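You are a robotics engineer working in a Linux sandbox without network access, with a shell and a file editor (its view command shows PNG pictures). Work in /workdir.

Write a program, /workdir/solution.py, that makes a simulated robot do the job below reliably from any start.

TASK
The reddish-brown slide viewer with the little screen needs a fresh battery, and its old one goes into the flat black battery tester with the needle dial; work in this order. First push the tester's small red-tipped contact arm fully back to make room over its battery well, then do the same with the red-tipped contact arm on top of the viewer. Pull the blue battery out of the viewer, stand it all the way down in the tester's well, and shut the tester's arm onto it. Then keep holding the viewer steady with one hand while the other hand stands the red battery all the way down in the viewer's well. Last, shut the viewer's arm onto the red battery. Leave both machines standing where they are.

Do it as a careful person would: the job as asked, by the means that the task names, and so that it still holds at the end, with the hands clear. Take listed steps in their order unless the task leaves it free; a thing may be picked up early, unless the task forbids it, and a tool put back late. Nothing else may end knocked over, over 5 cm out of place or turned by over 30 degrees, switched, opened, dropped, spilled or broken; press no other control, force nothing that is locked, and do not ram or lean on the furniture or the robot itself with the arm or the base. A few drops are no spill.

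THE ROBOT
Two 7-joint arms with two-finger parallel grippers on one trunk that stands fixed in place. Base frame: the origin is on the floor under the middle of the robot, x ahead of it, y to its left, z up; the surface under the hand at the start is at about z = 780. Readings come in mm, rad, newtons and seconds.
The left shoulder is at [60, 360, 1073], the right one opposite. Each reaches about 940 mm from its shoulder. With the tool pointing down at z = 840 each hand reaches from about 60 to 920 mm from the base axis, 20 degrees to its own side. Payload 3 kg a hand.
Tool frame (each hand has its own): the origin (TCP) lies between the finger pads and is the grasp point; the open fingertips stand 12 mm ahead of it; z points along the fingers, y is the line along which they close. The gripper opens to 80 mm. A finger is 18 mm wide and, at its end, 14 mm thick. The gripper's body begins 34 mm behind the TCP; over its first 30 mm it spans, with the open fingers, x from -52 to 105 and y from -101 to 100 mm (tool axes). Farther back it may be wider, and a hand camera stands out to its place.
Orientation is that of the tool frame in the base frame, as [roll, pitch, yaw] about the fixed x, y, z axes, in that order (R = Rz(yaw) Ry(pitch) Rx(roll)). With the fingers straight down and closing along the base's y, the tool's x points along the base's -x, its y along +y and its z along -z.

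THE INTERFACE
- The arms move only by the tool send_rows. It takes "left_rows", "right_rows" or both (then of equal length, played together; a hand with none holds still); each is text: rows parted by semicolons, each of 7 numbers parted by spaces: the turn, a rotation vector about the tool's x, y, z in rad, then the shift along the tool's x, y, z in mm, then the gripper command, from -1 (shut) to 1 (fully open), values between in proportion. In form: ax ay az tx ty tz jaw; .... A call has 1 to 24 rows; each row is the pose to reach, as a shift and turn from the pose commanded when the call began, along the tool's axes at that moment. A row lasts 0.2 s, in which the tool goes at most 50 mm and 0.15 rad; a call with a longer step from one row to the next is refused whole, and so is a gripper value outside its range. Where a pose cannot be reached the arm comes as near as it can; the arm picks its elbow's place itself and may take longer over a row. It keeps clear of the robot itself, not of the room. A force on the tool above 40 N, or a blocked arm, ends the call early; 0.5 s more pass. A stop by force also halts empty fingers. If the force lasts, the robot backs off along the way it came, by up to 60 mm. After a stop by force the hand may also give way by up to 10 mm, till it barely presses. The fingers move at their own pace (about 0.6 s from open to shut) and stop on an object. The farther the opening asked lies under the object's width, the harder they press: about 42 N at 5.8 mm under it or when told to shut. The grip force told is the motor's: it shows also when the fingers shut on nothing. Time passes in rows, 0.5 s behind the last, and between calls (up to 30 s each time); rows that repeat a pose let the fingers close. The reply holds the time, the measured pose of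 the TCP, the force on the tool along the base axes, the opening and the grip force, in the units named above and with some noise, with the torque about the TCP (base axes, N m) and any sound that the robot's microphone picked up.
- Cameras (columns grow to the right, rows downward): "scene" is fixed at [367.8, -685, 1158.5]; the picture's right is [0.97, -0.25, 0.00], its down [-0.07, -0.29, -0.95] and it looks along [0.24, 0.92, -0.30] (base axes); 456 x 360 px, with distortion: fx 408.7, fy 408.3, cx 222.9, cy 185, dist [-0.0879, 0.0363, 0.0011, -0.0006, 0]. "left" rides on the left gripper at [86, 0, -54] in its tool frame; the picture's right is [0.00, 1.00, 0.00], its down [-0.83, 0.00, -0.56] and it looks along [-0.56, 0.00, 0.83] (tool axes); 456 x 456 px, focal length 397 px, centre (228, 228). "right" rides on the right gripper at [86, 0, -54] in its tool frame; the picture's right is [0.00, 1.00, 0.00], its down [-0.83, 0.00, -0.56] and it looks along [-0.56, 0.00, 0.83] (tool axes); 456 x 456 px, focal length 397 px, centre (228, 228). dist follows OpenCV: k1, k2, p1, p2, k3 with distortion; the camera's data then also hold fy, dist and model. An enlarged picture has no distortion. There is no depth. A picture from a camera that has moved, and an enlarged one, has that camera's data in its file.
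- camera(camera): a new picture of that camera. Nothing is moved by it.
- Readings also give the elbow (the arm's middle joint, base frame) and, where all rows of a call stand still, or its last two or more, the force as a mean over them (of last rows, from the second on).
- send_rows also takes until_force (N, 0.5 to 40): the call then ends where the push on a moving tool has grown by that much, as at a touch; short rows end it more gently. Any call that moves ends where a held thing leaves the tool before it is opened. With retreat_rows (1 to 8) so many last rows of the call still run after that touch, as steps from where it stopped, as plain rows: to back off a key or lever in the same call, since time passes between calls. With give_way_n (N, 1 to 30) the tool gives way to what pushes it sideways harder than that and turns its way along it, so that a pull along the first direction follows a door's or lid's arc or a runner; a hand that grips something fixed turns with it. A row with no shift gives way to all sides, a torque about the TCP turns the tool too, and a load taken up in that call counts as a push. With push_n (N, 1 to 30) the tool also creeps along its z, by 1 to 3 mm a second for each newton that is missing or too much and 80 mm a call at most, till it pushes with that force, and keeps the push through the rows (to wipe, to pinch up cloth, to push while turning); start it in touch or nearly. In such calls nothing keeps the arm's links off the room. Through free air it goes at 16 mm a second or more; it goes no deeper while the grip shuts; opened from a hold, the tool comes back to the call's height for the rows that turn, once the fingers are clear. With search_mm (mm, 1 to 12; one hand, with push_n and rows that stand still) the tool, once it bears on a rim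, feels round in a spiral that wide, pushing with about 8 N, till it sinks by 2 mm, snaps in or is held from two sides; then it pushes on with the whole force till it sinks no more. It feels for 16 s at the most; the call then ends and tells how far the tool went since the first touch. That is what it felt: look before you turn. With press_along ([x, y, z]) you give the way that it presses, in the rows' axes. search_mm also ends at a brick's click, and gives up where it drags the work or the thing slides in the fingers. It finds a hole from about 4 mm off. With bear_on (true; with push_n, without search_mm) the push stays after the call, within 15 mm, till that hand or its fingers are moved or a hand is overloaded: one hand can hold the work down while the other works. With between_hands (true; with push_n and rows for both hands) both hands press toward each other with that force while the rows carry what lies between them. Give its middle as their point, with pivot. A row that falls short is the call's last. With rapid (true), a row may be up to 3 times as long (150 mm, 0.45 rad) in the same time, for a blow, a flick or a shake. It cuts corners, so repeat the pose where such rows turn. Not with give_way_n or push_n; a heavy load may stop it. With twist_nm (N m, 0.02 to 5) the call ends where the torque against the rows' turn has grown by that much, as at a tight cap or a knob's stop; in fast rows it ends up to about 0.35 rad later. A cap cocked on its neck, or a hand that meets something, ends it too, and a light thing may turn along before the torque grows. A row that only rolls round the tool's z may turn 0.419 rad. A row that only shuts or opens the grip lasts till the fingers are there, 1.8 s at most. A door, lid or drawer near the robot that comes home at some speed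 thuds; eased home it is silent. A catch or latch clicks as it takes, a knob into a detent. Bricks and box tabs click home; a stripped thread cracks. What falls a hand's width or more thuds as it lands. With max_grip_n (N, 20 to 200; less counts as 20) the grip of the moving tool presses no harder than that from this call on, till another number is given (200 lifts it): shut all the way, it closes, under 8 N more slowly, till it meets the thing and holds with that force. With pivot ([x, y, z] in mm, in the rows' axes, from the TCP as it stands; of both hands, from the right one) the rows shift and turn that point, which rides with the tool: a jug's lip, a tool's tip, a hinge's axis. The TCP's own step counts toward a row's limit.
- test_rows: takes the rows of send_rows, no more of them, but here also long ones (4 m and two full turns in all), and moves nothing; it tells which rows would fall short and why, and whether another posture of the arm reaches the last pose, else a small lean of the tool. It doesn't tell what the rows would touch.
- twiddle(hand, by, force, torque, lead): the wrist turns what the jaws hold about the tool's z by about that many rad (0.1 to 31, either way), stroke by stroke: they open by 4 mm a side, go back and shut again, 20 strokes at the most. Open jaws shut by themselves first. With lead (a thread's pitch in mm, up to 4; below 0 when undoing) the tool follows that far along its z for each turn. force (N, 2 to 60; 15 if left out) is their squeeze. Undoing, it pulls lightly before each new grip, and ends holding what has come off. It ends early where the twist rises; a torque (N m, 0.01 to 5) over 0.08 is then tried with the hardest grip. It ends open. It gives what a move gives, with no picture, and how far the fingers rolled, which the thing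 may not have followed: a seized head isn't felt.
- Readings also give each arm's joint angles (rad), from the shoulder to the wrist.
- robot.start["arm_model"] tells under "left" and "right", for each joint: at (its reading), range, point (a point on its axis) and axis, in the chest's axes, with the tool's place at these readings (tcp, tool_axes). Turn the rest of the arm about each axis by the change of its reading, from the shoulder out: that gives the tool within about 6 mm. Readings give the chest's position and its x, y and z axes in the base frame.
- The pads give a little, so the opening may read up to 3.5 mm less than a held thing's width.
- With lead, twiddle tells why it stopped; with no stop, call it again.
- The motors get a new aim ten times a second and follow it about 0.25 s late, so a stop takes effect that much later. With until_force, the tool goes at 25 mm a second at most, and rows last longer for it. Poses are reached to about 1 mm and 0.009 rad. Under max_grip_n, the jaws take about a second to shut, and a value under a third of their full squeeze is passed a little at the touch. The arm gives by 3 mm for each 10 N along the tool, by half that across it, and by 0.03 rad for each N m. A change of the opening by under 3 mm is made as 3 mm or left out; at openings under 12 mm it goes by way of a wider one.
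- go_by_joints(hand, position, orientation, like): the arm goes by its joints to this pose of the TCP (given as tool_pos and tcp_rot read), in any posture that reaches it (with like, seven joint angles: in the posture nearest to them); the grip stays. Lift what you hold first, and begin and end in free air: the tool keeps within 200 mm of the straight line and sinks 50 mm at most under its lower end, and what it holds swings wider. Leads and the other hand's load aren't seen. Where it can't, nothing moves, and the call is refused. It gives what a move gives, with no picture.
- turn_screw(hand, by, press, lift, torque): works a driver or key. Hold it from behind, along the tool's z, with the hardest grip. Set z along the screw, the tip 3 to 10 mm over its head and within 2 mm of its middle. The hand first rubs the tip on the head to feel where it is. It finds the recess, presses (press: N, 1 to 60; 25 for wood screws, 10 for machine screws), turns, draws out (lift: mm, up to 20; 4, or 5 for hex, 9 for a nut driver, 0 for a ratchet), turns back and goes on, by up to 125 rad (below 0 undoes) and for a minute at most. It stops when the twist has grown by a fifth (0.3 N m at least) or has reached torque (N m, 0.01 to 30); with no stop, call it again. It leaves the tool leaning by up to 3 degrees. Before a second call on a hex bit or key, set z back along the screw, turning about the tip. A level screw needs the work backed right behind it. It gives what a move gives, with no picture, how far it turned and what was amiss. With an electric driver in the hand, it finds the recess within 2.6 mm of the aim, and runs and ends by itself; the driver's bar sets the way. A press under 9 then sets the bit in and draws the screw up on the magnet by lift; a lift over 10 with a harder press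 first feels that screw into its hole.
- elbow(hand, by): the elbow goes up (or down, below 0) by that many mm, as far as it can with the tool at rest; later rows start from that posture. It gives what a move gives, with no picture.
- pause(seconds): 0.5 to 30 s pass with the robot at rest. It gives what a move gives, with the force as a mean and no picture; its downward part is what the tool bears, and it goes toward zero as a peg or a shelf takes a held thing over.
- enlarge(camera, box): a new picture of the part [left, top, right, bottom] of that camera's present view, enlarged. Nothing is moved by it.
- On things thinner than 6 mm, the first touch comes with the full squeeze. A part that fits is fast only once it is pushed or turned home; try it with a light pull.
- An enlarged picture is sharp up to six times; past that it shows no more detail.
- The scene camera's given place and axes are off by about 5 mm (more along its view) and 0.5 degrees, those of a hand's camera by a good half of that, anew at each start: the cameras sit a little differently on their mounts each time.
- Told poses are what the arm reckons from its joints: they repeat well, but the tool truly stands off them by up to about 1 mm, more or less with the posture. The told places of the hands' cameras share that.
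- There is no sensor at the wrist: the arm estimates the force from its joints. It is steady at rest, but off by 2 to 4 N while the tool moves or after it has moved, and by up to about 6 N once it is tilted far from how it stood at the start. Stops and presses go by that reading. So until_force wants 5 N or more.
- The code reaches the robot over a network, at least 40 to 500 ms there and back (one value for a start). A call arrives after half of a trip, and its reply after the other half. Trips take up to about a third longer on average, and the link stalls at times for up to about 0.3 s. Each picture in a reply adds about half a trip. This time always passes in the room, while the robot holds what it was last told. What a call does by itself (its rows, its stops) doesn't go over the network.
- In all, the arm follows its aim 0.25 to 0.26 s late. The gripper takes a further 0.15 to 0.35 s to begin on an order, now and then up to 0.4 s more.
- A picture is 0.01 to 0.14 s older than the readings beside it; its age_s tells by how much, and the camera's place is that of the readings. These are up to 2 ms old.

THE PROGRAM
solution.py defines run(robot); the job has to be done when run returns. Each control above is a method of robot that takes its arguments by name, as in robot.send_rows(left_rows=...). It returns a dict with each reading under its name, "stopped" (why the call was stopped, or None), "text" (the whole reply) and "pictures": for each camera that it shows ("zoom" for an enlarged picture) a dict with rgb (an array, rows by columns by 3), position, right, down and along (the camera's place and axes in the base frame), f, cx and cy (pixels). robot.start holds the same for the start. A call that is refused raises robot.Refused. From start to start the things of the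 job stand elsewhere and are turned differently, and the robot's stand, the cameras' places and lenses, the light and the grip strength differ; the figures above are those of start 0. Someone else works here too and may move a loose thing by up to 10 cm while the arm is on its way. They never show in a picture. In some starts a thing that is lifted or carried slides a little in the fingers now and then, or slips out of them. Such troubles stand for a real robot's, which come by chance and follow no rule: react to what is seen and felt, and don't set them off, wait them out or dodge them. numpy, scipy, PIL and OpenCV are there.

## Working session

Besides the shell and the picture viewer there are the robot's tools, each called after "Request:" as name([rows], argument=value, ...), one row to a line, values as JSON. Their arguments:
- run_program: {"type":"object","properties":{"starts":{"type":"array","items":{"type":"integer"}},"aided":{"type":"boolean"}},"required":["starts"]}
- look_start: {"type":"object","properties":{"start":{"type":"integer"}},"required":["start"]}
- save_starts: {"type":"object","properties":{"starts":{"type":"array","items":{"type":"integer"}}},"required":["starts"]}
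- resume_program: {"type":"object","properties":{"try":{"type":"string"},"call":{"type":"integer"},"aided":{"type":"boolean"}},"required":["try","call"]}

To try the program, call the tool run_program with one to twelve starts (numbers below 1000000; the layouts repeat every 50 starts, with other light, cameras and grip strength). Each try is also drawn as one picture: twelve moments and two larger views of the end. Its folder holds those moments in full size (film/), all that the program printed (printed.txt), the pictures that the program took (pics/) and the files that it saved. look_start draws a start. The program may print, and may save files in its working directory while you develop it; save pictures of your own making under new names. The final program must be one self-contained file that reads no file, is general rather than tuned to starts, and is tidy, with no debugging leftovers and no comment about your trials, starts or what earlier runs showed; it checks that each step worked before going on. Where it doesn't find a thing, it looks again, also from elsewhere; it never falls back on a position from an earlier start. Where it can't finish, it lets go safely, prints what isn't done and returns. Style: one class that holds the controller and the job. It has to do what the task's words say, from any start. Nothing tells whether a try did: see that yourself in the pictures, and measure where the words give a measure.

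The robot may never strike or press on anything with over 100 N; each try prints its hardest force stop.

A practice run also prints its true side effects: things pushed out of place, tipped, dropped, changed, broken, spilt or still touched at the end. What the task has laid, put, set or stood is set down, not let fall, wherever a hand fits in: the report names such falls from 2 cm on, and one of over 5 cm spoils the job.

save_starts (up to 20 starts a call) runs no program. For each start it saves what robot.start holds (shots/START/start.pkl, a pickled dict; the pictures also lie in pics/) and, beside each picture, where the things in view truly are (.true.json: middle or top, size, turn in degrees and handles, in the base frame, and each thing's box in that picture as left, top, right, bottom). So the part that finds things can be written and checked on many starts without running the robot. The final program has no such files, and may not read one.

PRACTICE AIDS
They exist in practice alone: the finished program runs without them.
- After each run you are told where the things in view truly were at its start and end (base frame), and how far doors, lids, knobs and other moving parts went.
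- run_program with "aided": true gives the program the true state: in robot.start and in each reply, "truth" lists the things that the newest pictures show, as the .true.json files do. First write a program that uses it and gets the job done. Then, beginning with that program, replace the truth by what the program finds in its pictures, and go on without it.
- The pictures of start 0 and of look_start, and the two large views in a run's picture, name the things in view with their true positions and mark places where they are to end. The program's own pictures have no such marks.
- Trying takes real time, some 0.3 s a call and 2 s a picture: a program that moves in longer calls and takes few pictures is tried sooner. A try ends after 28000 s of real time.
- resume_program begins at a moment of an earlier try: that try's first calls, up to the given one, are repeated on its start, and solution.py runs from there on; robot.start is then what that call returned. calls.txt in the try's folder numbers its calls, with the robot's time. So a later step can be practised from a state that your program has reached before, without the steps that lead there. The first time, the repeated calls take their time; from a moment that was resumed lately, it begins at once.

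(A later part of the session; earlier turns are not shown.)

View /workdir/pics/m_scene0.png

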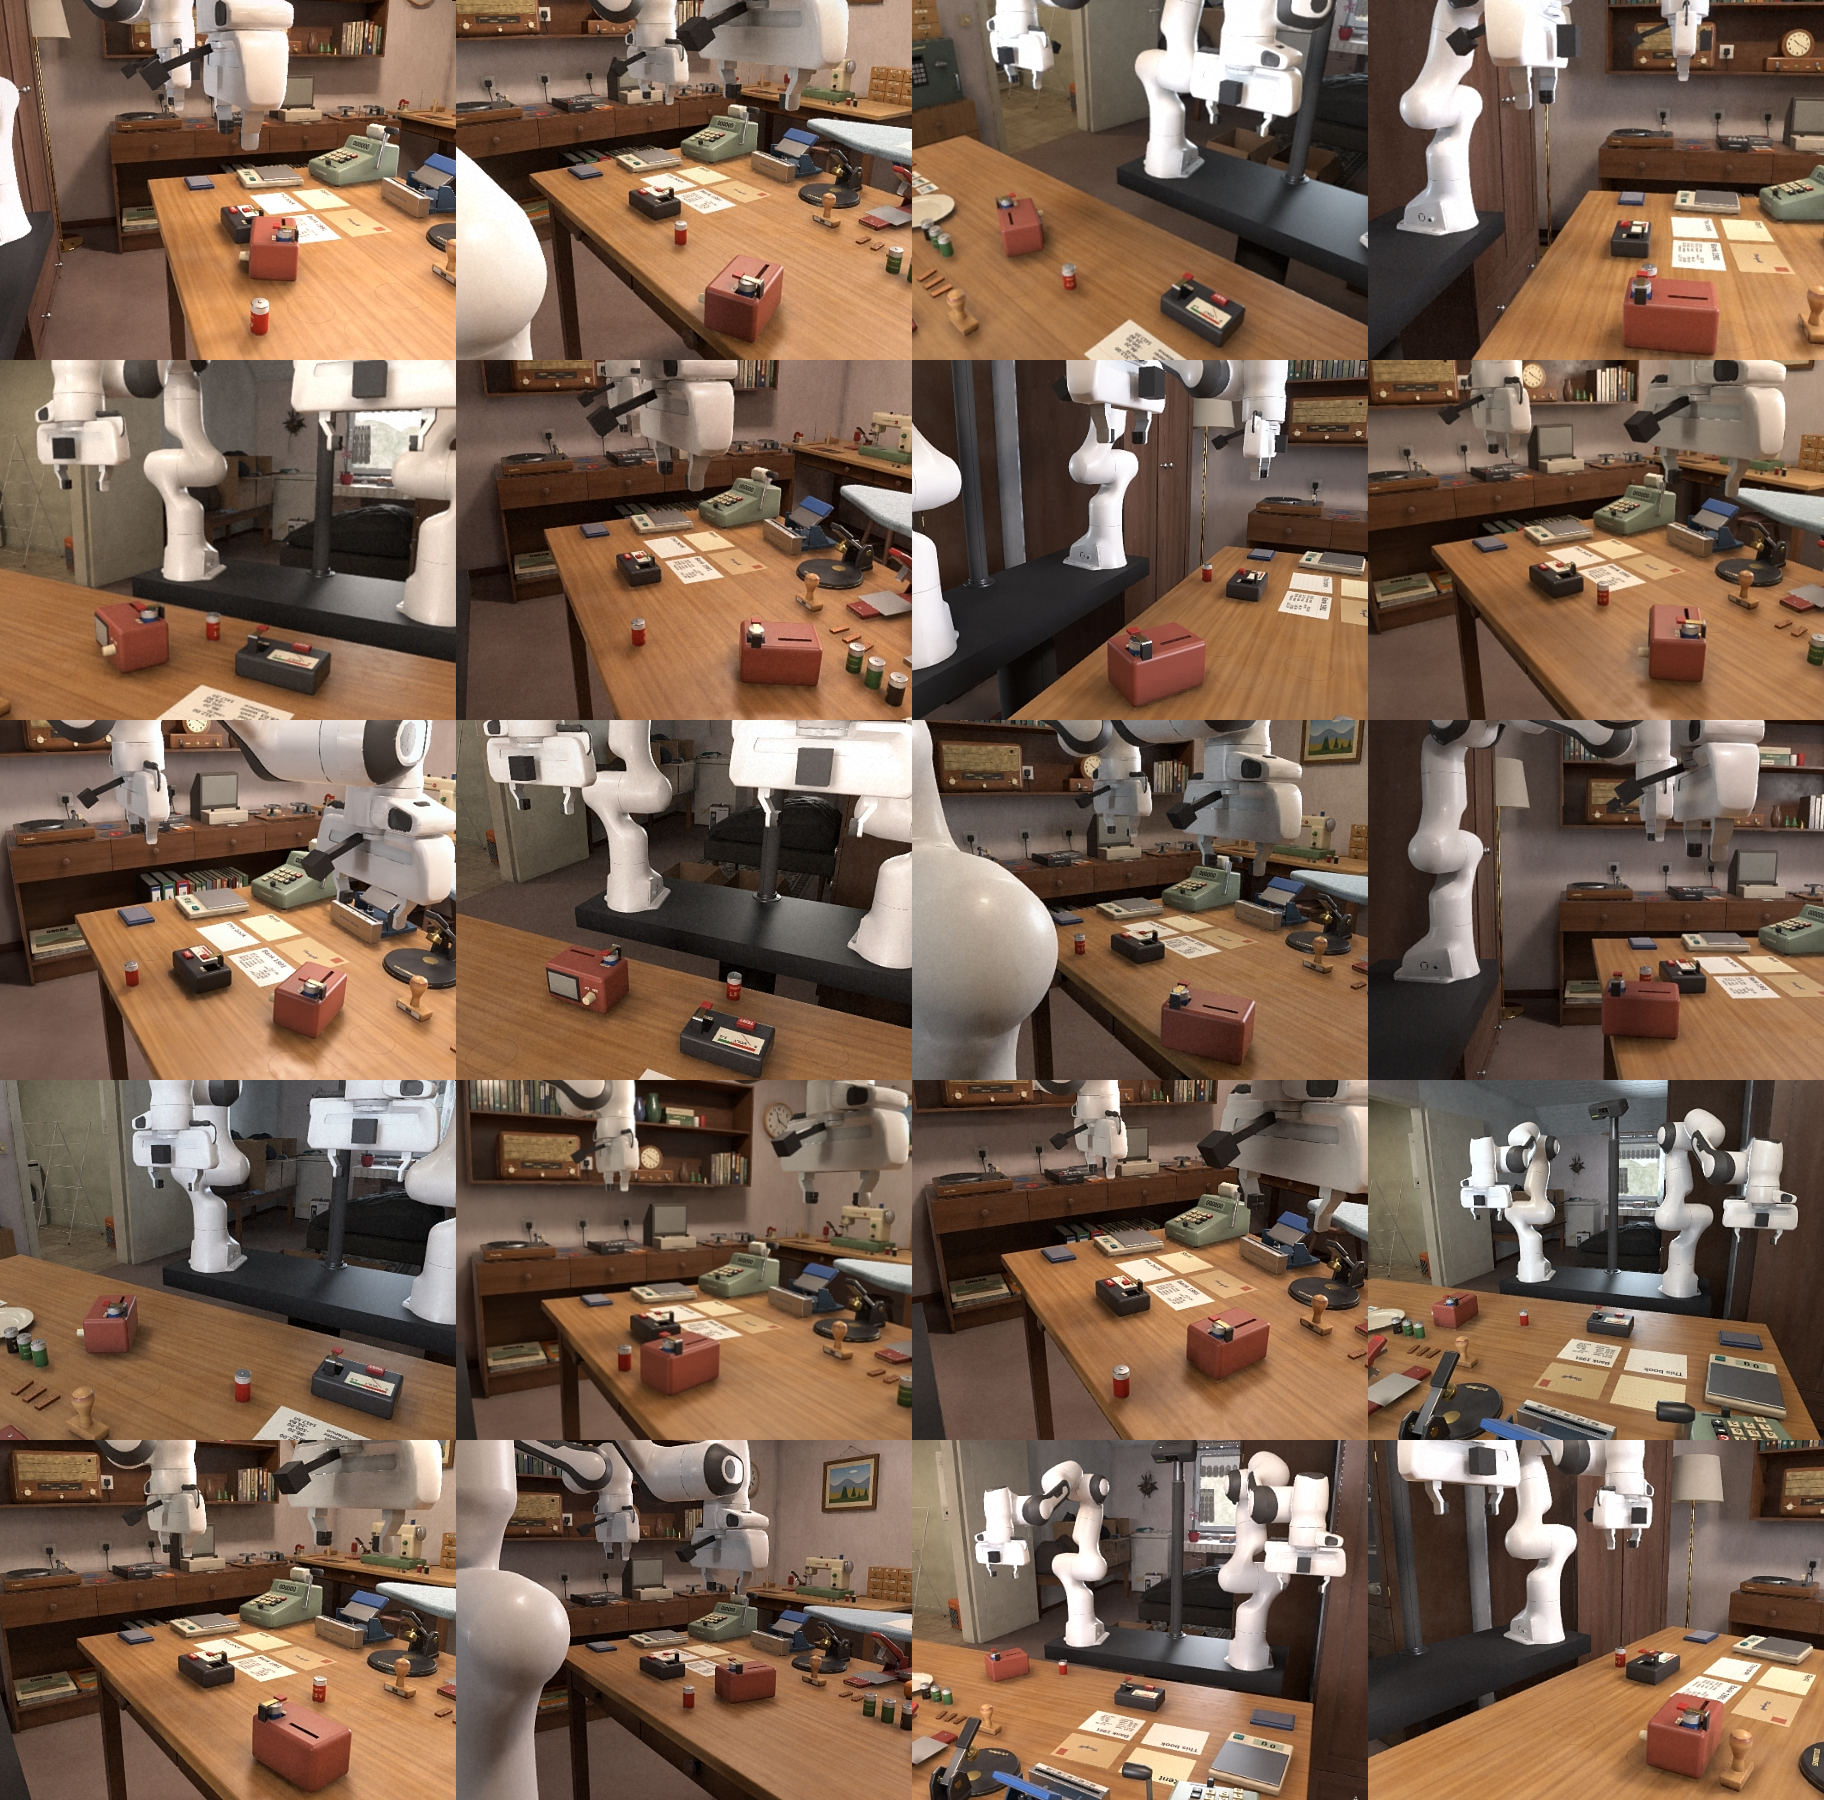

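```bash
cd /workdir; cat > lay.py <<'E'
import json,glob,pickle
for s in range(40):
    d=json.load(open(f'shots/{s}/pics/000_scene.true.json'))['things']
    g=lambda n:[t for t in d if t['name']==n] or [dict(centre=None,yaw=None,top=None,now=None)]
    st=pickle.load(open(f'shots/{s}/start.pkl','rb'))
    v=g('slide viewer')[0];t=g('battery tester')[0]
    print(s,'V',v['centre'],v['yaw'],'vw',g('viewer battery well')[0]['top'],'T',t['centre'],t['yaw'],'B',[(b['centre']) for b in g('battery')][1:], 'L',st['left_tool_pos'],st['left_tcp_rot'][2],'R',st['right_tool_pos'],st['right_tcp_rot'][2], st['chest position'])
names=set()
for s in range(40):
    d=json.load(open(f'shots/{s}/pics/000_scene.true.json'))['things']
    names|={t['name'] for t in d}
print(names)
E
python3 lay.py
python3 -c "
from PIL import Image
for k in range(4):
    W=Image.new('RGB',(456*4,456*4))
    for i in range(8):
        W.paste(Image.open(f'shots/{k*8+i}/pics/000_right.png'),(456*2*(i%2),456*(i//2)))
        W.paste(Image.open(f'shots/{k*8+i}/pics/000_left.png'),(456*2*(i%2)+456,456*(i//2)))
    W.save(f'pics/m_hand{k}.png')
"
```

```text
0 V [636.0, -33.0, 827.0] -111.0 vw [637.0, -78.0, 825.0] T [630.0, 130.0, 812.0] -90.0 B [[545.0, -213.0, 805.0]] L [492.6, 190.4, 1068.3] -3.141 R [506.1, -221.2, 1075.8] -3.141 [-0.2, 0.1, 1073.1]
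1 V [470.0, -279.0, 827.0] -155.0 vw [440.0, -312.0, 825.0] T [580.0, 180.0, 812.0] -90.0 B [[530.0, -10.0, 805.0]] L [569.5, 144.2, 1071.2] -3.141 R [409.1, -343.6, 1148.6] 3.142 [0.0, 0.0, 1073.0]
2 V [656.0, -316.0, 827.0] -116.0 vw [654.0, -360.0, 825.0] T [580.0, 130.0, 812.0] -90.0 B [[682.0, -108.0, 805.0], [800.0, -480.0, 805.0]] L [404.3, 67.2, 1085.3] -3.141 R [520.0, -434.6, 1108.5] 3.141 [-0.1, 0.1, 1072.8]
3 V [662.0, -159.0, 827.0] 180.0 vw [621.0, -176.0, 825.0] T [580.0, 180.0, 812.0] -90.0 B [[626.0, -23.0, 805.0]] L [673.4, 166.7, 1152.1] -3.14 R [489.3, -209.3, 1124.6] 3.141 [-0.1, -0.1, 1072.9]
4 V [643.0, -69.0, 827.0] 62.0 vw [646.0, -25.0, 825.0] T [580.0, 180.0, 812.0] -90.0 B [[514.0, 14.0, 805.0]] L [625.1, 305.0, 1133.5] -3.142 R [596.1, -211.6, 1063.4] 3.142 [0.0, -0.0, 1073.3]
5 V [677.0, -288.0, 827.0] 152.0 vw [633.0, -284.0, 825.0] T [580.0, 180.0, 812.0] -90.0 B [[487.0, -114.0, 805.0]] L [564.9, 156.3, 1144.1] 3.14 R [493.5, -299.9, 1140.6] 3.141 [0.0, 0.0, 1072.9]
6 V [542.0, -293.0, 827.0] -124.0 vw [534.0, -337.0, 825.0] T [580.0, 180.0, 812.0] -90.0 B [[462.0, 219.0, 805.0]] L [602.4, 115.9, 1078.5] -3.14 R [494.2, -304.0, 1147.1] 3.142 [0.2, 0.0, 1073.0]
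7 V [703.0, -104.0, 827.0] -130.0 vw [691.0, -147.0, 825.0] T [680.0, 280.0, 812.0] -90.0 B [[722.0, 143.0, 805.0], [900.0, -330.0, 805.0]] L [544.4, 217.7, 1111.4] -3.14 R [643.0, -190.8, 1105.9] 3.142 [0.0, 0.1, 1072.9]
8 V [698.0, 14.0, 827.0] -153.0 vw [669.0, -20.0, 825.0] T [580.0, 230.0, 812.0] -90.0 B [[442.0, 263.0, 805.0]] L [480.4, 259.2, 1091.6] 3.141 R [662.4, -129.7, 1051.0] -3.14 [-0.1, -0.1, 1073.1]
9 V [550.0, -151.0, 827.0] 90.0 vw [533.0, -110.0, 825.0] T [580.0, 130.0, 812.0] -90.0 B [[442.0, 93.0, 805.0]] L [576.3, 216.5, 1147.9] 3.14 R [527.4, -228.9, 1123.8] 3.142 [0.0, -0.2, 1072.9]
10 V [454.0, -229.0, 827.0] 122.0 vw [417.0, -203.0, 825.0] T [580.0, 180.0, 812.0] -90.0 B [[462.0, 255.0, 805.0]] L [542.0, 189.8, 1082.6] 3.142 R [476.3, -237.4, 1069.2] 3.141 [-0.0, 0.0, 1073.1]
11 V [502.0, -101.0, 827.0] 169.0 vw [458.0, -110.0, 825.0] T [630.0, 130.0, 812.0] -90.0 B [[544.0, 107.0, 805.0]] L [566.5, 160.8, 1113.9] 3.142 R [539.5, -304.8, 1098.6] -3.141 [-0.0, -0.2, 1072.9]
12 V [655.0, -199.0, 827.0] 35.0 vw [678.0, -161.0, 825.0] T [580.0, 280.0, 812.0] -90.0 B [[684.0, 126.0, 805.0]] L [478.9, 237.0, 1128.9] -3.14 R [493.5, -149.8, 1085.0] -3.14 [-0.0, -0.0, 1073.0]
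13 V [513.0, -30.0, 827.0] -165.0 vw [478.0, -58.0, 825.0] T [580.0, 230.0, 812.0] -90.0 B [[439.0, 62.0, 805.0], [800.0, -380.0, 805.0]] L [520.3, 321.8, 1136.3] 3.14 R [633.8, -258.6, 1121.5] 3.142 [0.1, -0.1, 1073.1]
14 V [643.0, -121.0, 827.0] -173.0 vw [605.0, -143.0, 825.0] T [580.0, 180.0, 812.0] -90.0 B [[432.0, -121.0, 805.0]] L [569.6, 255.5, 1074.9] 3.141 R [534.2, -321.8, 1118.4] 3.14 [-0.1, 0.0, 1072.9]
15 V [665.0, -318.0, 827.0] 3.0 vw [705.0, -299.0, 825.0] T None None B [[627.0, -88.0, 805.0]] L [415.8, 584.2, 1053.7] -3.14 R [438.3, -327.7, 1094.1] -3.141 [0.1, 0.2, 1072.9]
16 V [522.0, -212.0, 827.0] 96.0 vw [501.0, -173.0, 825.0] T [580.0, 180.0, 812.0] -90.0 B [[709.0, -54.0, 805.0]] L [518.4, 185.2, 1073.5] -3.142 R [522.5, -285.4, 1124.0] 3.142 [0.0, -0.1, 1072.9]
17 V [704.0, -44.0, 827.0] 171.0 vw [660.0, -55.0, 825.0] T [630.0, 230.0, 812.0] -90.0 B [[546.0, -32.0, 805.0]] L [520.8, 279.6, 1115.4] -3.141 R [554.0, -144.9, 1065.4] 3.141 [-0.0, -0.2, 1073.1]
18 V [556.0, -366.0, 827.0] -31.0 vw [600.0, -372.0, 825.0] T None None B [[479.0, -193.0, 805.0]] L [441.0, 536.7, 1127.8] 3.141 R [472.9, -411.2, 1109.7] 3.141 [-0.1, 0.2, 1073.1]
19 V [787.0, -101.0, 827.0] -83.0 vw [809.0, -139.0, 825.0] T [580.0, 180.0, 812.0] -90.0 B [[484.0, 183.0, 805.0]] L [485.1, 185.9, 1084.2] -3.142 R [465.7, -236.7, 1156.4] -3.141 [-0.0, 0.1, 1073.0]
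20 V [770.0, 6.0, 827.0] -94.0 vw [785.0, -36.0, 825.0] T [580.0, 180.0, 812.0] -90.0 B [[417.0, 13.0, 805.0]] L [559.4, 291.2, 1084.4] -3.14 R [513.0, -237.7, 1124.5] 3.141 [-0.0, -0.0, 1072.9]
21 V [724.0, -122.0, 827.0] 101.0 vw [699.0, -85.0, 825.0] T [580.0, 130.0, 812.0] -90.0 B [[460.0, 87.0, 805.0]] L [509.1, 178.9, 1107.7] -3.142 R [518.1, -195.0, 1073.2] -3.141 [-0.0, -0.2, 1073.0]
22 V [739.0, -175.0, 827.0] 104.0 vw [711.0, -140.0, 825.0] T [580.0, 180.0, 812.0] -90.0 B [[630.0, 63.0, 805.0], [800.0, -430.0, 805.0]] L [497.2, 190.1, 1064.0] -3.14 R [645.4, -234.3, 1076.9] -3.14 [0.0, -0.1, 1073.0]
23 V [669.0, -72.0, 827.0] -129.0 vw [657.0, -115.0, 825.0] T [630.0, 180.0, 812.0] -90.0 B [[607.0, 71.0, 805.0]] L [576.8, 248.7, 1153.5] -3.142 R [585.8, -207.3, 1118.6] -3.14 [-0.0, -0.1, 1072.9]
24 V [767.0, -164.0, 827.0] 139.0 vw [725.0, -150.0, 825.0] T [580.0, 180.0, 812.0] -90.0 B [[425.0, 1.0, 805.0], [800.0, -430.0, 805.0]] L [532.1, 176.1, 1112.5] -3.14 R [590.0, -229.1, 1100.8] 3.142 [-0.1, -0.0, 1072.9]
25 V [720.0, -12.0, 827.0] -85.0 vw [741.0, -51.0, 825.0] T [580.0, 180.0, 812.0] -90.0 B [[445.0, 77.0, 805.0]] L [559.0, 233.3, 1139.8] -3.141 R [494.1, -214.5, 1149.1] -3.142 [-0.1, 0.1, 1073.2]
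26 V [537.0, -200.0, 827.0] -48.0 vw [577.0, -219.0, 825.0] T [580.0, 230.0, 812.0] -90.0 B [[429.0, -100.0, 805.0], [800.0, -380.0, 805.0]] L [518.8, 112.2, 1062.4] 3.141 R [546.1, -300.7, 1107.9] 3.141 [0.1, -0.2, 1073.1]
27 V [627.0, -255.0, 827.0] 180.0 vw [586.0, -273.0, 825.0] T [580.0, 130.0, 812.0] -90.0 B [[431.0, 189.0, 805.0]] L [659.4, 216.7, 1082.1] 3.14 R [532.9, -280.1, 1066.1] 3.141 [0.3, -0.1, 1072.9]
28 V [628.0, -353.0, 827.0] 157.0 vw [584.0, -353.0, 825.0] T [580.0, 130.0, 812.0] -90.0 B [[547.0, 8.0, 805.0], [800.0, -480.0, 805.0]] L [611.6, 43.1, 1141.9] 3.141 R [519.4, -396.7, 1055.4] -3.141 [0.1, 0.1, 1073.0]
29 V [522.0, -287.0, 827.0] 162.0 vw [478.0, -291.0, 825.0] T [580.0, 180.0, 812.0] -90.0 B [[583.0, 29.0, 805.0]] L [597.0, 185.0, 1109.7] -3.139 R [439.5, -286.9, 1070.1] 3.141 [-0.1, 0.1, 1073.0]
30 V [476.0, -144.0, 827.0] -177.0 vw [436.0, -163.0, 825.0] T [580.0, 230.0, 812.0] -90.0 B [[623.0, 106.0, 805.0], [800.0, -380.0, 805.0]] L [532.8, 270.0, 1104.3] 3.141 R [520.2, -270.5, 1076.3] -3.142 [0.1, -0.1, 1073.0]
31 V [706.0, -167.0, 827.0] -102.0 vw [714.0, -211.0, 825.0] T [580.0, 230.0, 812.0] -90.0 B [[706.0, 32.0, 805.0], [800.0, -380.0, 805.0]] L [572.4, 161.7, 1141.6] -3.141 R [575.2, -247.0, 1108.0] -3.14 [0.0, 0.0, 1073.1]
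32 V [660.0, -33.0, 827.0] 157.0 vw [616.0, -33.0, 825.0] T [630.0, 180.0, 812.0] -90.0 B [[462.0, 199.0, 805.0]] L [518.0, 271.0, 1070.2] 3.14 R [518.4, -137.1, 1130.1] -3.14 [0.1, 0.2, 1072.9]
33 V [682.0, -239.0, 827.0] 15.0 vw [718.0, -212.0, 825.0] T [580.0, 180.0, 812.0] -90.0 B [[474.0, -38.0, 805.0], [800.0, -430.0, 805.0]] L [545.5, 182.6, 1095.8] 3.142 R [565.0, -356.7, 1112.2] 3.141 [-0.0, -0.0, 1073.0]
34 V [526.0, -88.0, 827.0] 116.0 vw [492.0, -59.0, 825.0] T [580.0, 230.0, 812.0] -90.0 B [[539.0, 120.0, 805.0]] L [450.6, 294.9, 1145.7] -3.14 R [506.2, -163.2, 1151.6] -3.14 [0.0, -0.1, 1073.0]
35 V [784.0, -82.0, 827.0] -69.0 vw [815.0, -114.0, 825.0] T [580.0, 230.0, 812.0] -90.0 B [[527.0, -101.0, 805.0], [800.0, -380.0, 805.0]] L [515.5, 166.7, 1078.5] 3.142 R [593.3, -204.2, 1139.0] 3.142 [-0.1, -0.1, 1073.2]
36 V [535.0, -22.0, 827.0] 31.0 vw [561.0, 15.0, 825.0] T [580.0, 180.0, 812.0] -90.0 B [[431.0, 167.0, 805.0]] L [516.6, 333.3, 1123.3] -3.141 R [620.5, -180.1, 1147.5] -3.136 [-0.1, 0.2, 1072.9]
37 V [678.0, -196.0, 827.0] 166.0 vw [634.0, -204.0, 825.0] T [580.0, 230.0, 812.0] -90.0 B [[696.0, -38.0, 805.0], [800.0, -380.0, 805.0]] L [538.6, 189.3, 1133.9] -3.14 R [492.8, -202.9, 1069.6] -3.14 [-0.0, 0.1, 1073.1]
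38 V [652.0, -133.0, 827.0] 154.0 vw [608.0, -131.0, 825.0] T [580.0, 130.0, 812.0] -90.0 B [[470.0, -117.0, 805.0]] L [649.1, 244.7, 1103.8] 3.141 R [435.3, -274.0, 1058.5] -3.141 [0.1, 0.2, 1073.1]
39 V [770.0, -192.0, 827.0] 68.0 vw [769.0, -148.0, 825.0] T [580.0, 180.0, 812.0] -90.0 B [[590.0, -127.0, 805.0]] L [586.7, 237.0, 1125.8] -3.142 R [555.1, -235.5, 1129.0] 3.141 [0.0, -0.0, 1073.1]
{'rechargeable battery', 'slide viewer', 'battery tester', 'tester well', 'book plate', 'seed envelope', 'old statement', 'battery', 'viewer switch', 'staple strip', 'rubber stamp', 'viewer contact arm', 'tare key', 'sorting table left drawer', 'record card', 'sorting table middle drawer', 'coin saucer', 'tester contact arm', 'letter scale', 'test key', 'viewer battery well', 'stamp pad'}
```

View /workdir/pics/m_hand0.png

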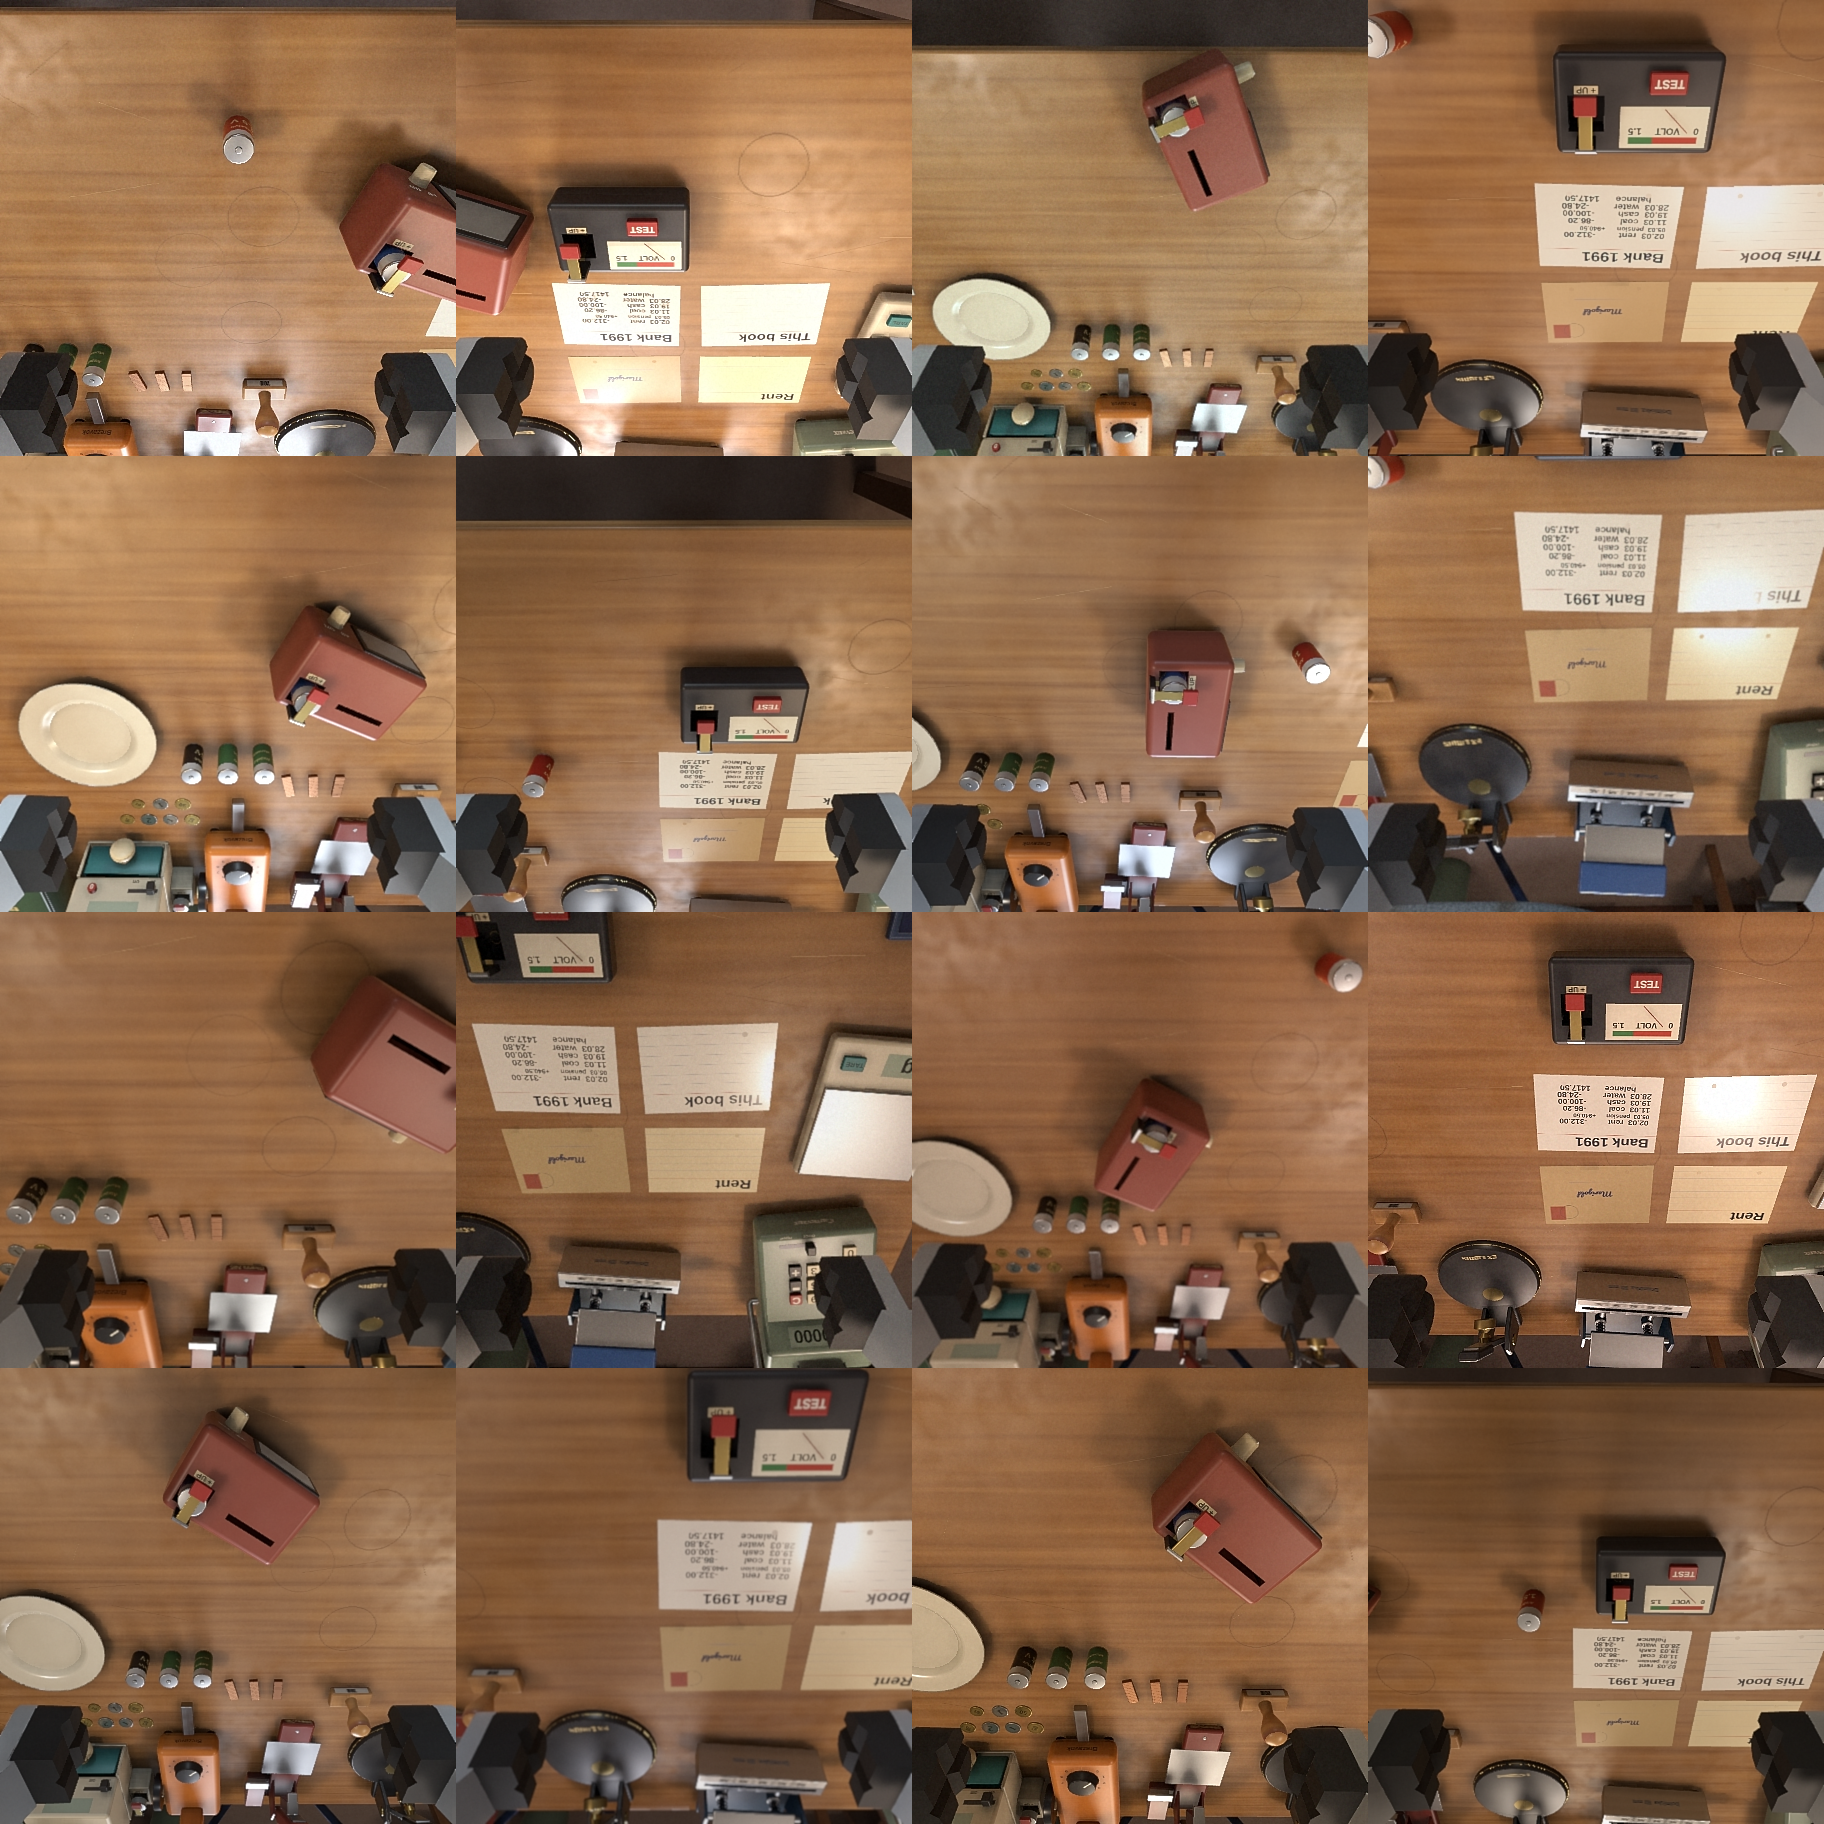

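```bash
mkdir -p /workdir/dev; cd /workdir; cat > dev/lib.py <<'E'
import numpy as np, pickle, time
from scipy.spatial.transform import Rotation as Rot
from PIL import Image
def Rz(a): return Rot.from_euler('z',a).as_matrix()
DOWN=np.diag([-1.,1,-1])
def frame(z,x):
    z=np.array(z,float);z/=np.linalg.norm(z);x=np.array(x,float);x=x-z*(x@z);x/=np.linalg.norm(x)
    return np.column_stack([x,np.cross(z,x),z])
class B:
    def __init__(s,robot):
        s.r=robot;s.last=robot.start;s.jaw={'left':1.,'right':1.};s.truth={};s.n=0;s.note(robot.start)
    def note(s,rep):
        if 'left_tool_pos' in rep: s.last=rep
        if 'truth' in rep:
            t=rep['truth']; t=t['things'] if isinstance(t,dict) else t
            s.tl=t
            for x in t: s.truth[x['name']]=x
        return rep
    def pose(s,h): return np.array(s.last[h+'_tool_pos'],float),Rot.from_euler('xyz',s.last[h+'_tcp_rot']).as_matrix()
    def rows(s,h,poses,jaw=None):
        p0,R0=s.pose(h);out=[]
        for i,(p,R) in enumerate(poses):
            j=s.jaw[h] if jaw is None else (jaw[i] if hasattr(jaw,'__len__') else jaw)
            out.append(' '.join('%.4f'%v for v in [*Rot.from_matrix(R0.T@R).as_rotvec(),*(R0.T@(p-p0)),j]))
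        return ';'.join(out),j
    def send(s,h,poses,jaw=None,**k):
        t,j=s.rows(h,poses,jaw);s.jaw[h]=j
        return s.note(s.r.send_rows(**{h+'_rows':t},**k))
    def line(s,a,b,mm=45,rad=.14):
        (p0,R0),(p1,R1)=a,b;p1=np.array(p1,float)
        rv=Rot.from_matrix(R0.T@R1).as_rotvec()
        n=int(max(1,np.ceil(np.linalg.norm(p1-p0)/mm),np.ceil(np.linalg.norm(rv)/rad)))
        return [(p0+(p1-p0)*i/n,R0@Rot.from_rotvec(rv*i/n).as_matrix()) for i in range(1,n+1)]
    def move(s,h,p,R=None,jaw=None,mm=45,**k):
        if R is None: R=s.pose(h)[1]
        L=s.line(s.pose(h),(p,R),mm)
        while L:
            rep=s.send(h,L[:22],jaw,**k);L=L[22:]
            if rep['stopped']: print('stopped',rep['stopped']);break
        return rep
    def go(s,h,p,R,**k):
        return s.note(s.r.go_by_joints(hand=h,position=[float(v) for v in p],orientation=[float(v) for v in Rot.from_matrix(R).as_euler('xyz')],**k))
    def save(s,name,rep):
        pickle.dump(dict(rep),open(name+'.pkl','wb'))
CAMP=np.array([86.,0,-54]);CAMA=np.array([-.5627,0,.8266])
def look_pose(target,along,up_x,dist):
    """tool pose whose camera looks at target along `along`; picture's up toward up_x"""
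    Rc=frame(along,up_x)
    Rt=frame(CAMA,[1,0,0])
    R=Rc@Rt.T
    cam=np.array(target,float)-Rc[:,2]*dist
    return cam-R@CAMP,R
E
cat > dev/ex1.py <<'E'
def run(robot):
    b=B(robot)
    print(type(robot.start['truth']), robot.start['truth'])
    print([m for m in dir(robot) if not m.startswith('_')])
    tw=np.array(b.truth['tester well']['top'])+[0,0,30];vw=np.array(b.truth['viewer battery well']['top'])+[0,0,35]
    b.move('right',[450,-400,1100],DOWN)
    k=0
    for h,t,name in (('left',tw,'t'),):
        for along,up in (([0,0,-1],[-1,0,0]),([.8,0,-.6],[0,0,-1]),([0,-.8,-.6],[-1,0,0])):
            if k==1: up=[-1,0,0]
            p,R=look_pose(t,along,up,200)
            print(p,R)
            try:
                rep=b.move(h,p,R)
                print(rep['text'],list(rep['pictures']))
                rep=robot.camera(camera=h);print(rep.keys(), rep['text']);b.save(f'{name}{k}',rep)
                rep=robot.enlarge(camera=h,box=[128,128,328,328]);b.save(f'{name}{k}z',rep);print(rep['text'],{a:(v.shape if a=='rgb' else v) for a,v in rep['pictures']['zoom'].items()})
            except robot.Refused as e: print(e)
            k+=1
E
cat > mk.sh <<'E'
#!/bin/bash
cat dev/lib.py "$@" > solution.py
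E
chmod +x mk.sh; ./mk.sh dev/ex1.py
```

```text
(no output)
```

Request:
run_program(starts=[0], aided=true)

```text
start 0: the program ran to its end; ended at 14 s after 10 calls; force stops 0; side effects: none; picture: runs/003_start0/film.png
truly, at the start (base frame, mm): tester contact arm middle [627.0, 90.0, 846.0], turned to -0.0 degrees (shut 0.0, open 100.0); viewer contact arm middle [630.0, -75.0, 877.0], turned to 1.8 degrees (shut 0.0, open 100.0); battery middle [637.0, -78.0, 850.0], turned 69.0 degrees; tester well top [635.0, 90.0, 795.0], turned -90.0 degrees; slide viewer middle [636.0, -33.0, 827.0], turned -111.0 degrees; battery middle [545.0, -213.0, 805.0], turned -114.0 degrees; viewer battery well top [637.0, -78.0, 825.0], turned -111.0 degrees; test key middle [610.0, 152.0, 824.0], slid to -0.0 (shut 0.0, open 4.0); battery tester middle [630.0, 130.0, 812.0], turned -90.0 degrees; viewer switch middle [574.0, -51.0, 816.0], turned to 0.0 degrees (shut 0.0, open 60.0); old statement middle [772.0, 110.0, 780.0], turned -92.0 degrees; book plate middle [772.0, 285.0, 780.0], turned -88.0 degrees; stamp pad middle [600.0, 500.0, 787.0], turned 90.0 degrees; tare key middle [752.0, 436.0, 805.0], slid to -0.0 (shut 0.0, open 4.0)
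truly, at the end (base frame, mm): tester contact arm middle [627.0, 90.0, 846.0], turned to -0.0 degrees (shut 0.0, open 100.0); viewer contact arm middle [630.0, -75.0, 877.0], turned to 1.8 degrees (shut 0.0, open 100.0); battery middle [637.0, -78.0, 850.0], turned 69.0 degrees; tester well top [635.0, 90.0, 795.0], turned -90.0 degrees; slide viewer middle [636.0, -33.0, 827.0], turned -111.0 degrees; battery middle [545.0, -213.0, 805.0], turned -114.0 degrees; viewer battery well top [637.0, -78.0, 825.0], turned -111.0 degrees; test key middle [610.0, 152.0, 824.0], slid to -0.0 (shut 0.0, open 4.0); battery tester middle [630.0, 130.0, 812.0], turned -90.0 degrees; old statement middle [772.0, 110.0, 780.0], turned -92.0 degrees; book plate middle [772.0, 285.0, 780.0], turned -88.0 degrees; seed envelope middle [900.0, 110.0, 780.0], turned -89.0 degrees; viewer switch middle [574.0, -51.0, 816.0], turned to 0.0 degrees (shut 0.0, open 60.0); record card middle [900.0, 285.0, 780.0], turned -90.0 degrees; stamp pad middle [600.0, 500.0, 787.0], turned 90.0 degrees; letter scale middle [820.0, 480.0, 794.0], turned -95.0 degrees
truly, parts that move: tester contact arm turns from 0 (shut) to 100 (open) degrees: -0 at the start, -0 to -0 on the way, -0 at the end; viewer contact arm turns from 0 (shut) to 100 (open) degrees: 1.8 at the start, 1.8 to 1.8 on the way, 1.8 at the end; test key slides from 0 (shut) to 4 (open) mm: -0 at the start, -0 to -0 on the way, -0 at the end; viewer switch turns from 0 (shut) to 60 (open) degrees: 0 at the start, 0 to 0 on the way, 0 at the end; tare key slides from 0 (shut) to 4 (open) mm: -0 at the start, -0 to -0 on the way, -0 at the end
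time_s: 8.4
left_tool_pos: [574.2, 89.5, 922.2]
left_tcp_rot: [3.14, 0.335, -3.14]
left_wrist_force: [0.7, 0.2, 1.2]
left_torque: [-0.03, -0.16, 0.19]
left_gripper_width: 79.9
left_finger_force: 0.0
left_joint angles: [0.518, 0.225, -0.04, 2.293, -0.429, 0.354, 0.866]
left_elbow: [193.0, 288.1, 1363.2]
right_tool_pos: [450.7, -399.8, 1099.1]
right_tcp_rot: [3.14, 0.0, -3.141]
right_wrist_force: [0.1, -0.9, -1.5]
right_torque: [0.22, -0.11, 0.07]
right_gripper_width: 79.9
right_finger_force: 0.0
right_joint angles: [0.017, -0.504, -0.108, 2.496, -0.056, 1.147, -0.054]
right_elbow: [-20.0, -370.1, 1388.9]
left joints allow a turn about the tool's z of: [4.887, -2.269]
chest position: [-0.1, -0.1, 1073.1]
chest axes: [[1.0, 0.0001, -0.0001], [-0.0001, 1.0, 0.0002], [0.0001, -0.0002, 1.0]] []
dict_keys(['stopped', 'text', 'taken', 'truth', 'pictures']) taken
2.28 times; it has an f, cx and cy of its own {'position': array([474.2,  89.4, 945. ]), 'right': array([-0.0012,  1.    ,  0.0016]), 'down': array([ 5.971e-01, -4.000e-04,  8.021e-01]), 'along': array([ 0.8021,  0.0019, -0.5971]), 'f': 904.9, 'cx': 228.0, 'cy': 228.0, 'age_s': 0.049, 'rgb': (456, 456, 3)}
[675.70385865 175.57335578 889.18001683] [[-0.82664181  0.         -0.56272846]
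 [ 0.45018277  0.6        -0.66131345]
 [ 0.33763708 -0.8        -0.49598509]]
time_s: 12.4
left_tool_pos: [675.6, 174.9, 888.8]
left_tcp_rot: [-2.119, -0.346, 2.637]
left_wrist_force: [-2.6, -0.9, -0.1]
left_torque: [-0.09, 0.18, 0.22]
left_gripper_width: 79.9
left_finger_force: 0.1
left_joint angles: [-0.209, 0.977, 0.401, 1.246, 0.501, 1.628, -0.321]
left_elbow: [364.0, 391.9, 1186.7]
right_tool_pos: [450.6, -399.8, 1099.3]
right_tcp_rot: [3.14, 0.0, -3.141]
right_wrist_force: [-1.1, -1.3, -1.6]
right_torque: [0.26, -0.21, 0.1]
right_gripper_width: 79.9
right_finger_force: 0.0
right_joint angles: [0.017, -0.504, -0.108, 2.498, -0.056, 1.147, -0.052]
right_elbow: [-21.0, -369.9, 1389.2]
left joints allow a turn about the tool's z of: [3.84, -2.443]
chest position: [-0.2, -0.0, 1073.1]
chest axes: [[1.0, 0.0001, 0.0], [-0.0001, 1.0, 0.0001], [0.0, -0.0001, 1.0]] []
dict_keys(['stopped', 'text', 'taken', 'truth', 'pictures']) taken
2.28 times; it has an f, cx and cy of its own {'position': array([634.5, 250.1, 943.9]), 'right': array([-0.0015,  0.5974, -0.8019]), 'down': array([ 1.    , -0.0034, -0.0044]), 'along': array([-0.0054, -0.8019, -0.5974]), 'f': 904.9, 'cx': 228.0, 'cy': 228.0, 'age_s': 0.032, 'rgb': (456, 456, 3)}
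```

```bash
cd /workdir; ls -R runs/003_start0; cat runs/003_start0/calls.txt; head -c 5000 runs/003_start0/printed.txt
```

```text
runs/003_start0:
calls.txt
film
film.png
pics
printed.txt
solution.py
t0.pkl
t0z.pkl
t1.pkl
t1z.pkl
t2.pkl
t2z.pkl

runs/003_start0/film:
00_0s.png
01_0s.png
02_5s.png
03_5s.png
04_5s.png
05_5s.png
06_12s.png
07_12s.png
08_12s.png
09_12s.png
10_14s.png
11_14s.png

runs/003_start0/pics:
000_left.json
000_left.png
000_right.json
000_right.png
000_scene.json
000_scene.png
003_left.json
003_left.png
005_zoom.json
005_zoom.png
007_left.json
007_left.png
008_zoom.json
008_zoom.png
011_left.json
011_left.png
012_zoom.json
012_zoom.png
1 2.5 s send_rows
2 5.0 s send_rows
3 5.4 s camera
4 5.9 s enlarge
5 8.4 s send_rows
6 8.9 s camera
7 9.4 s enlarge
8 12.4 s send_rows
9 12.8 s camera
10 13.4 s enlarge
<class 'list'> [{'name': 'tester contact arm', 'centre': [627.0, 90.0, 846.0], 'handles': [[618.0, 90.0, 847.0]], 'moves': 'turns', 'axis': [0.0, 1.0, 0.0], 'pivot': [655.0, 90.0, 845.0], 'now': -0.0, 'shut_open': [0.0, 100.0]}, {'name': 'viewer contact arm', 'centre': [630.0, -75.0, 877.0], 'handles': [[622.0, -72.0, 878.0]], 'moves': 'turns', 'axis': [0.36, 0.93, 0.0], 'pivot': [656.0, -85.0, 875.0], 'now': 1.8, 'shut_open': [0.0, 100.0]}, {'name': 'battery', 'centre': [637.0, -78.0, 850.0], 'size': [26.0, 26.0, 50.0], 'yaw': 69.0, 'tilt': 0, 'foot_top_z': [825.0, 875.0]}, {'name': 'tester well', 'top': [635.0, 90.0, 795.0], 'size': [29.0, 29.0], 'yaw': -90.0}, {'name': 'slide viewer', 'centre': [636.0, -33.0, 827.0], 'size': [128.0, 85.0, 94.0], 'yaw': -111.0, 'tilt': 0, 'foot_top_z': [780.0, 873.0]}, {'name': 'battery', 'centre': [545.0, -213.0, 805.0], 'size': [26.0, 26.0, 50.0], 'yaw': -114.0, 'tilt': 0, 'foot_top_z': [780.0, 830.0]}, {'name':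 'viewer battery well', 'top': [637.0, -78.0, 825.0], 'size': [29.0, 29.0], 'yaw': -111.0}, {'name': 'test key', 'centre': [610.0, 152.0, 824.0], 'handles': [[610.0, 152.0, 828.0]], 'moves': 'slides', 'axis': [0.0, 0.0, -1.0], 'now': -0.0, 'shut_open': [0.0, 4.0]}, {'name': 'battery tester', 'centre': [630.0, 130.0, 812.0], 'size': [130.0, 80.0, 64.0], 'yaw': -90.0, 'tilt': 0, 'foot_top_z': [780.0, 843.0]}, {'name': 'viewer switch', 'centre': [574.0, -51.0, 816.0], 'handles': [[570.0, -50.0, 816.0]], 'moves': 'turns', 'axis': [0.93, -0.36, 0.0], 'pivot': [582.0, -54.0, 816.0], 'now': 0.0, 'shut_open': [0.0, 60.0]}, {'name': 'old statement', 'centre': [772.0, 110.0, 780.0], 'size': [148.0, 105.0, 0.0], 'yaw': -92.0, 'tilt': 0, 'foot_top_z': [780.0, 780.0]}, {'name': 'book plate', 'centre': [772.0, 285.0, 780.0], 'size': [148.0, 105.0, 0.0], 'yaw': -88.0, 'tilt': 0, 'foot_top_z': [780.0, 780.0]}, {'name': 'stamp pad', 'centre': [600.0, 500.0, 787.0], 'size': [110.0, 76.0, 14.0], 'yaw': 90.0, 'tilt': 0, 'foot_top_z': [780.0, 794.0]}, {'name': 'tare key', 'centre': [752.0, 436.0, 805.0], 'handles': [[752.0, 436.0, 808.0]], 'moves': 'slides', 'axis': [0.0, 0.0, -1.0], 'now': -0.0, 'shut_open': [0.0, 4.0]}]
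['Refused', 'start']
[675.70385865  90.         931.96669472] [[-0.82664181  0.         -0.56272846]
 [ 0.          1.          0.        ]
 [ 0.56272846  0.         -0.82664181]]
time_s: 5.0
left_tool_pos: [675.4, 90.0, 931.2]
left_tcp_rot: [3.14, -0.6, 3.14]
left_wrist_force: [-0.5, -0.3, -0.6]
left_torque: [0.07, -0.06, 0.09]
left_gripper_width: 79.9
left_finger_force: 0.1
left_joint angles: [0.283, 1.037, 0.141, 0.789, 0.096, 1.88, 0.391]
left_elbow: [357.9, 261.0, 1163.1]
right_tool_pos: [450.6, -399.8, 1099.3]
right_tcp_rot: [-3.141, 0.0, -3.141]
right_wrist_force: [0.3, -0.1, -1.2]
right_torque: [0.13, -0.07, 0.1]
right_gripper_width: 79.9
right_finger_force: 0.1
right_joint angles: [0.017, -0.504, -0.108, 2.496, -0.056, 1.147, -0.054]
right_elbow: [-20.0, -370.1, 1388.9]
left joints allow a turn about the tool's z of: [4.189, -1.745]
chest position: [-0.2, 0.2, 1073.1]
chest axes: [[1.0, 0.0, 0.0], [0.0, 1.0, -0.0001], [0.0, 0.0001, 1.0]] []
dict_keys(['stopped', 'text', 'taken', 'truth', 'pictures']) taken
2.28 times; it has an f, cx and cy of its own {'position': array([ 634.3,   89.9, 1025.1]), 'right': array([2.6e-03, 1.0e+00, 7.0e-04]), 'down': array([ 1.0e+00, -2.6e-03, -5.0e-04]), 'along': array([-5.e-04,  7.e-04, -1.e+00]), 'f': 904.9, 'cx': 228.0, 'cy': 228.0, 'age_s': 0.031, 'rgb': (456, 456, 3)}
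[573.84895941  90.         921.74310375] [[-0.94616785  0.          0.32367637]
 [ 0.          1.          0.        ]
 [-0.32367637  0.         -0.94616785]]
time_s: 8.4
left_tool_pos: [574.2, 89.5, 922.2]
left_tcp_rot: [3.14, 0.335, -3.14]
left_wrist_force: [0.7, 0.2, 1.2]
left_torque: [-0.03, -0.16, 0.19]
left_gripper_width: 79.9
left_finger_force: 0.0
left_joint angles: [0.518, 0.225, -0.04, 2.293, -0.429, 0.354, 0.866]
left_elbow: [193.0, 288.1, 1363.2]
right_tool_pos: [450.7, -399.8, 1099.1]
right_tcp_rot: [3.14, 0.0, -3.141]
right_wrist_force: [0.1, -0.9, -1.5]
right_torque: [0.22, -0.11, 0.07]
right_gripper_width: 79.9
right_finger_force: 0.0
right_joint angles: [0.017, -0.504, -0.108, 2.496, -0.056, 1.147, -0.054]
right_elbow: [-20.0, -370.1, 1388.9]
left joints allow a turn about the tool's z of: [4.887, -2.269]
chest position: [-0.1, -0.1, 1073.1]
chest axes: [[1.0, 0.0001, -0.0001], [-0.0001, 1.0, 0.0002], [0.0001, -0.0002, 1.0]] []
dict_keys(['stopped', 'text', 'taken', 'truth', 'pictures']) taken
2.28 times; it has an f, cx and cy of its own {'position': array([474.2,  89.4, 945. ]), 'right': array([-0.0012,  1.    ,  0.0016]), 'down': array([ 5.971e-01, -4.000e-04,  8.021e-01]), 'along': array([ 0.8021,  0.0019, -0.5971]), 'f': 904.9, 'cx': 228.0, 'cy': 228.0, 'age_s': 0.049, 'rgb': (456, 456, 3)}
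[675.70385865 175.57335578 889.18001683] [[-0.82664181  0.         -0.56272846]
 [ 0.45018277  0.6        -0.66131345]
 [ 0.33763708 -0.8        -
```

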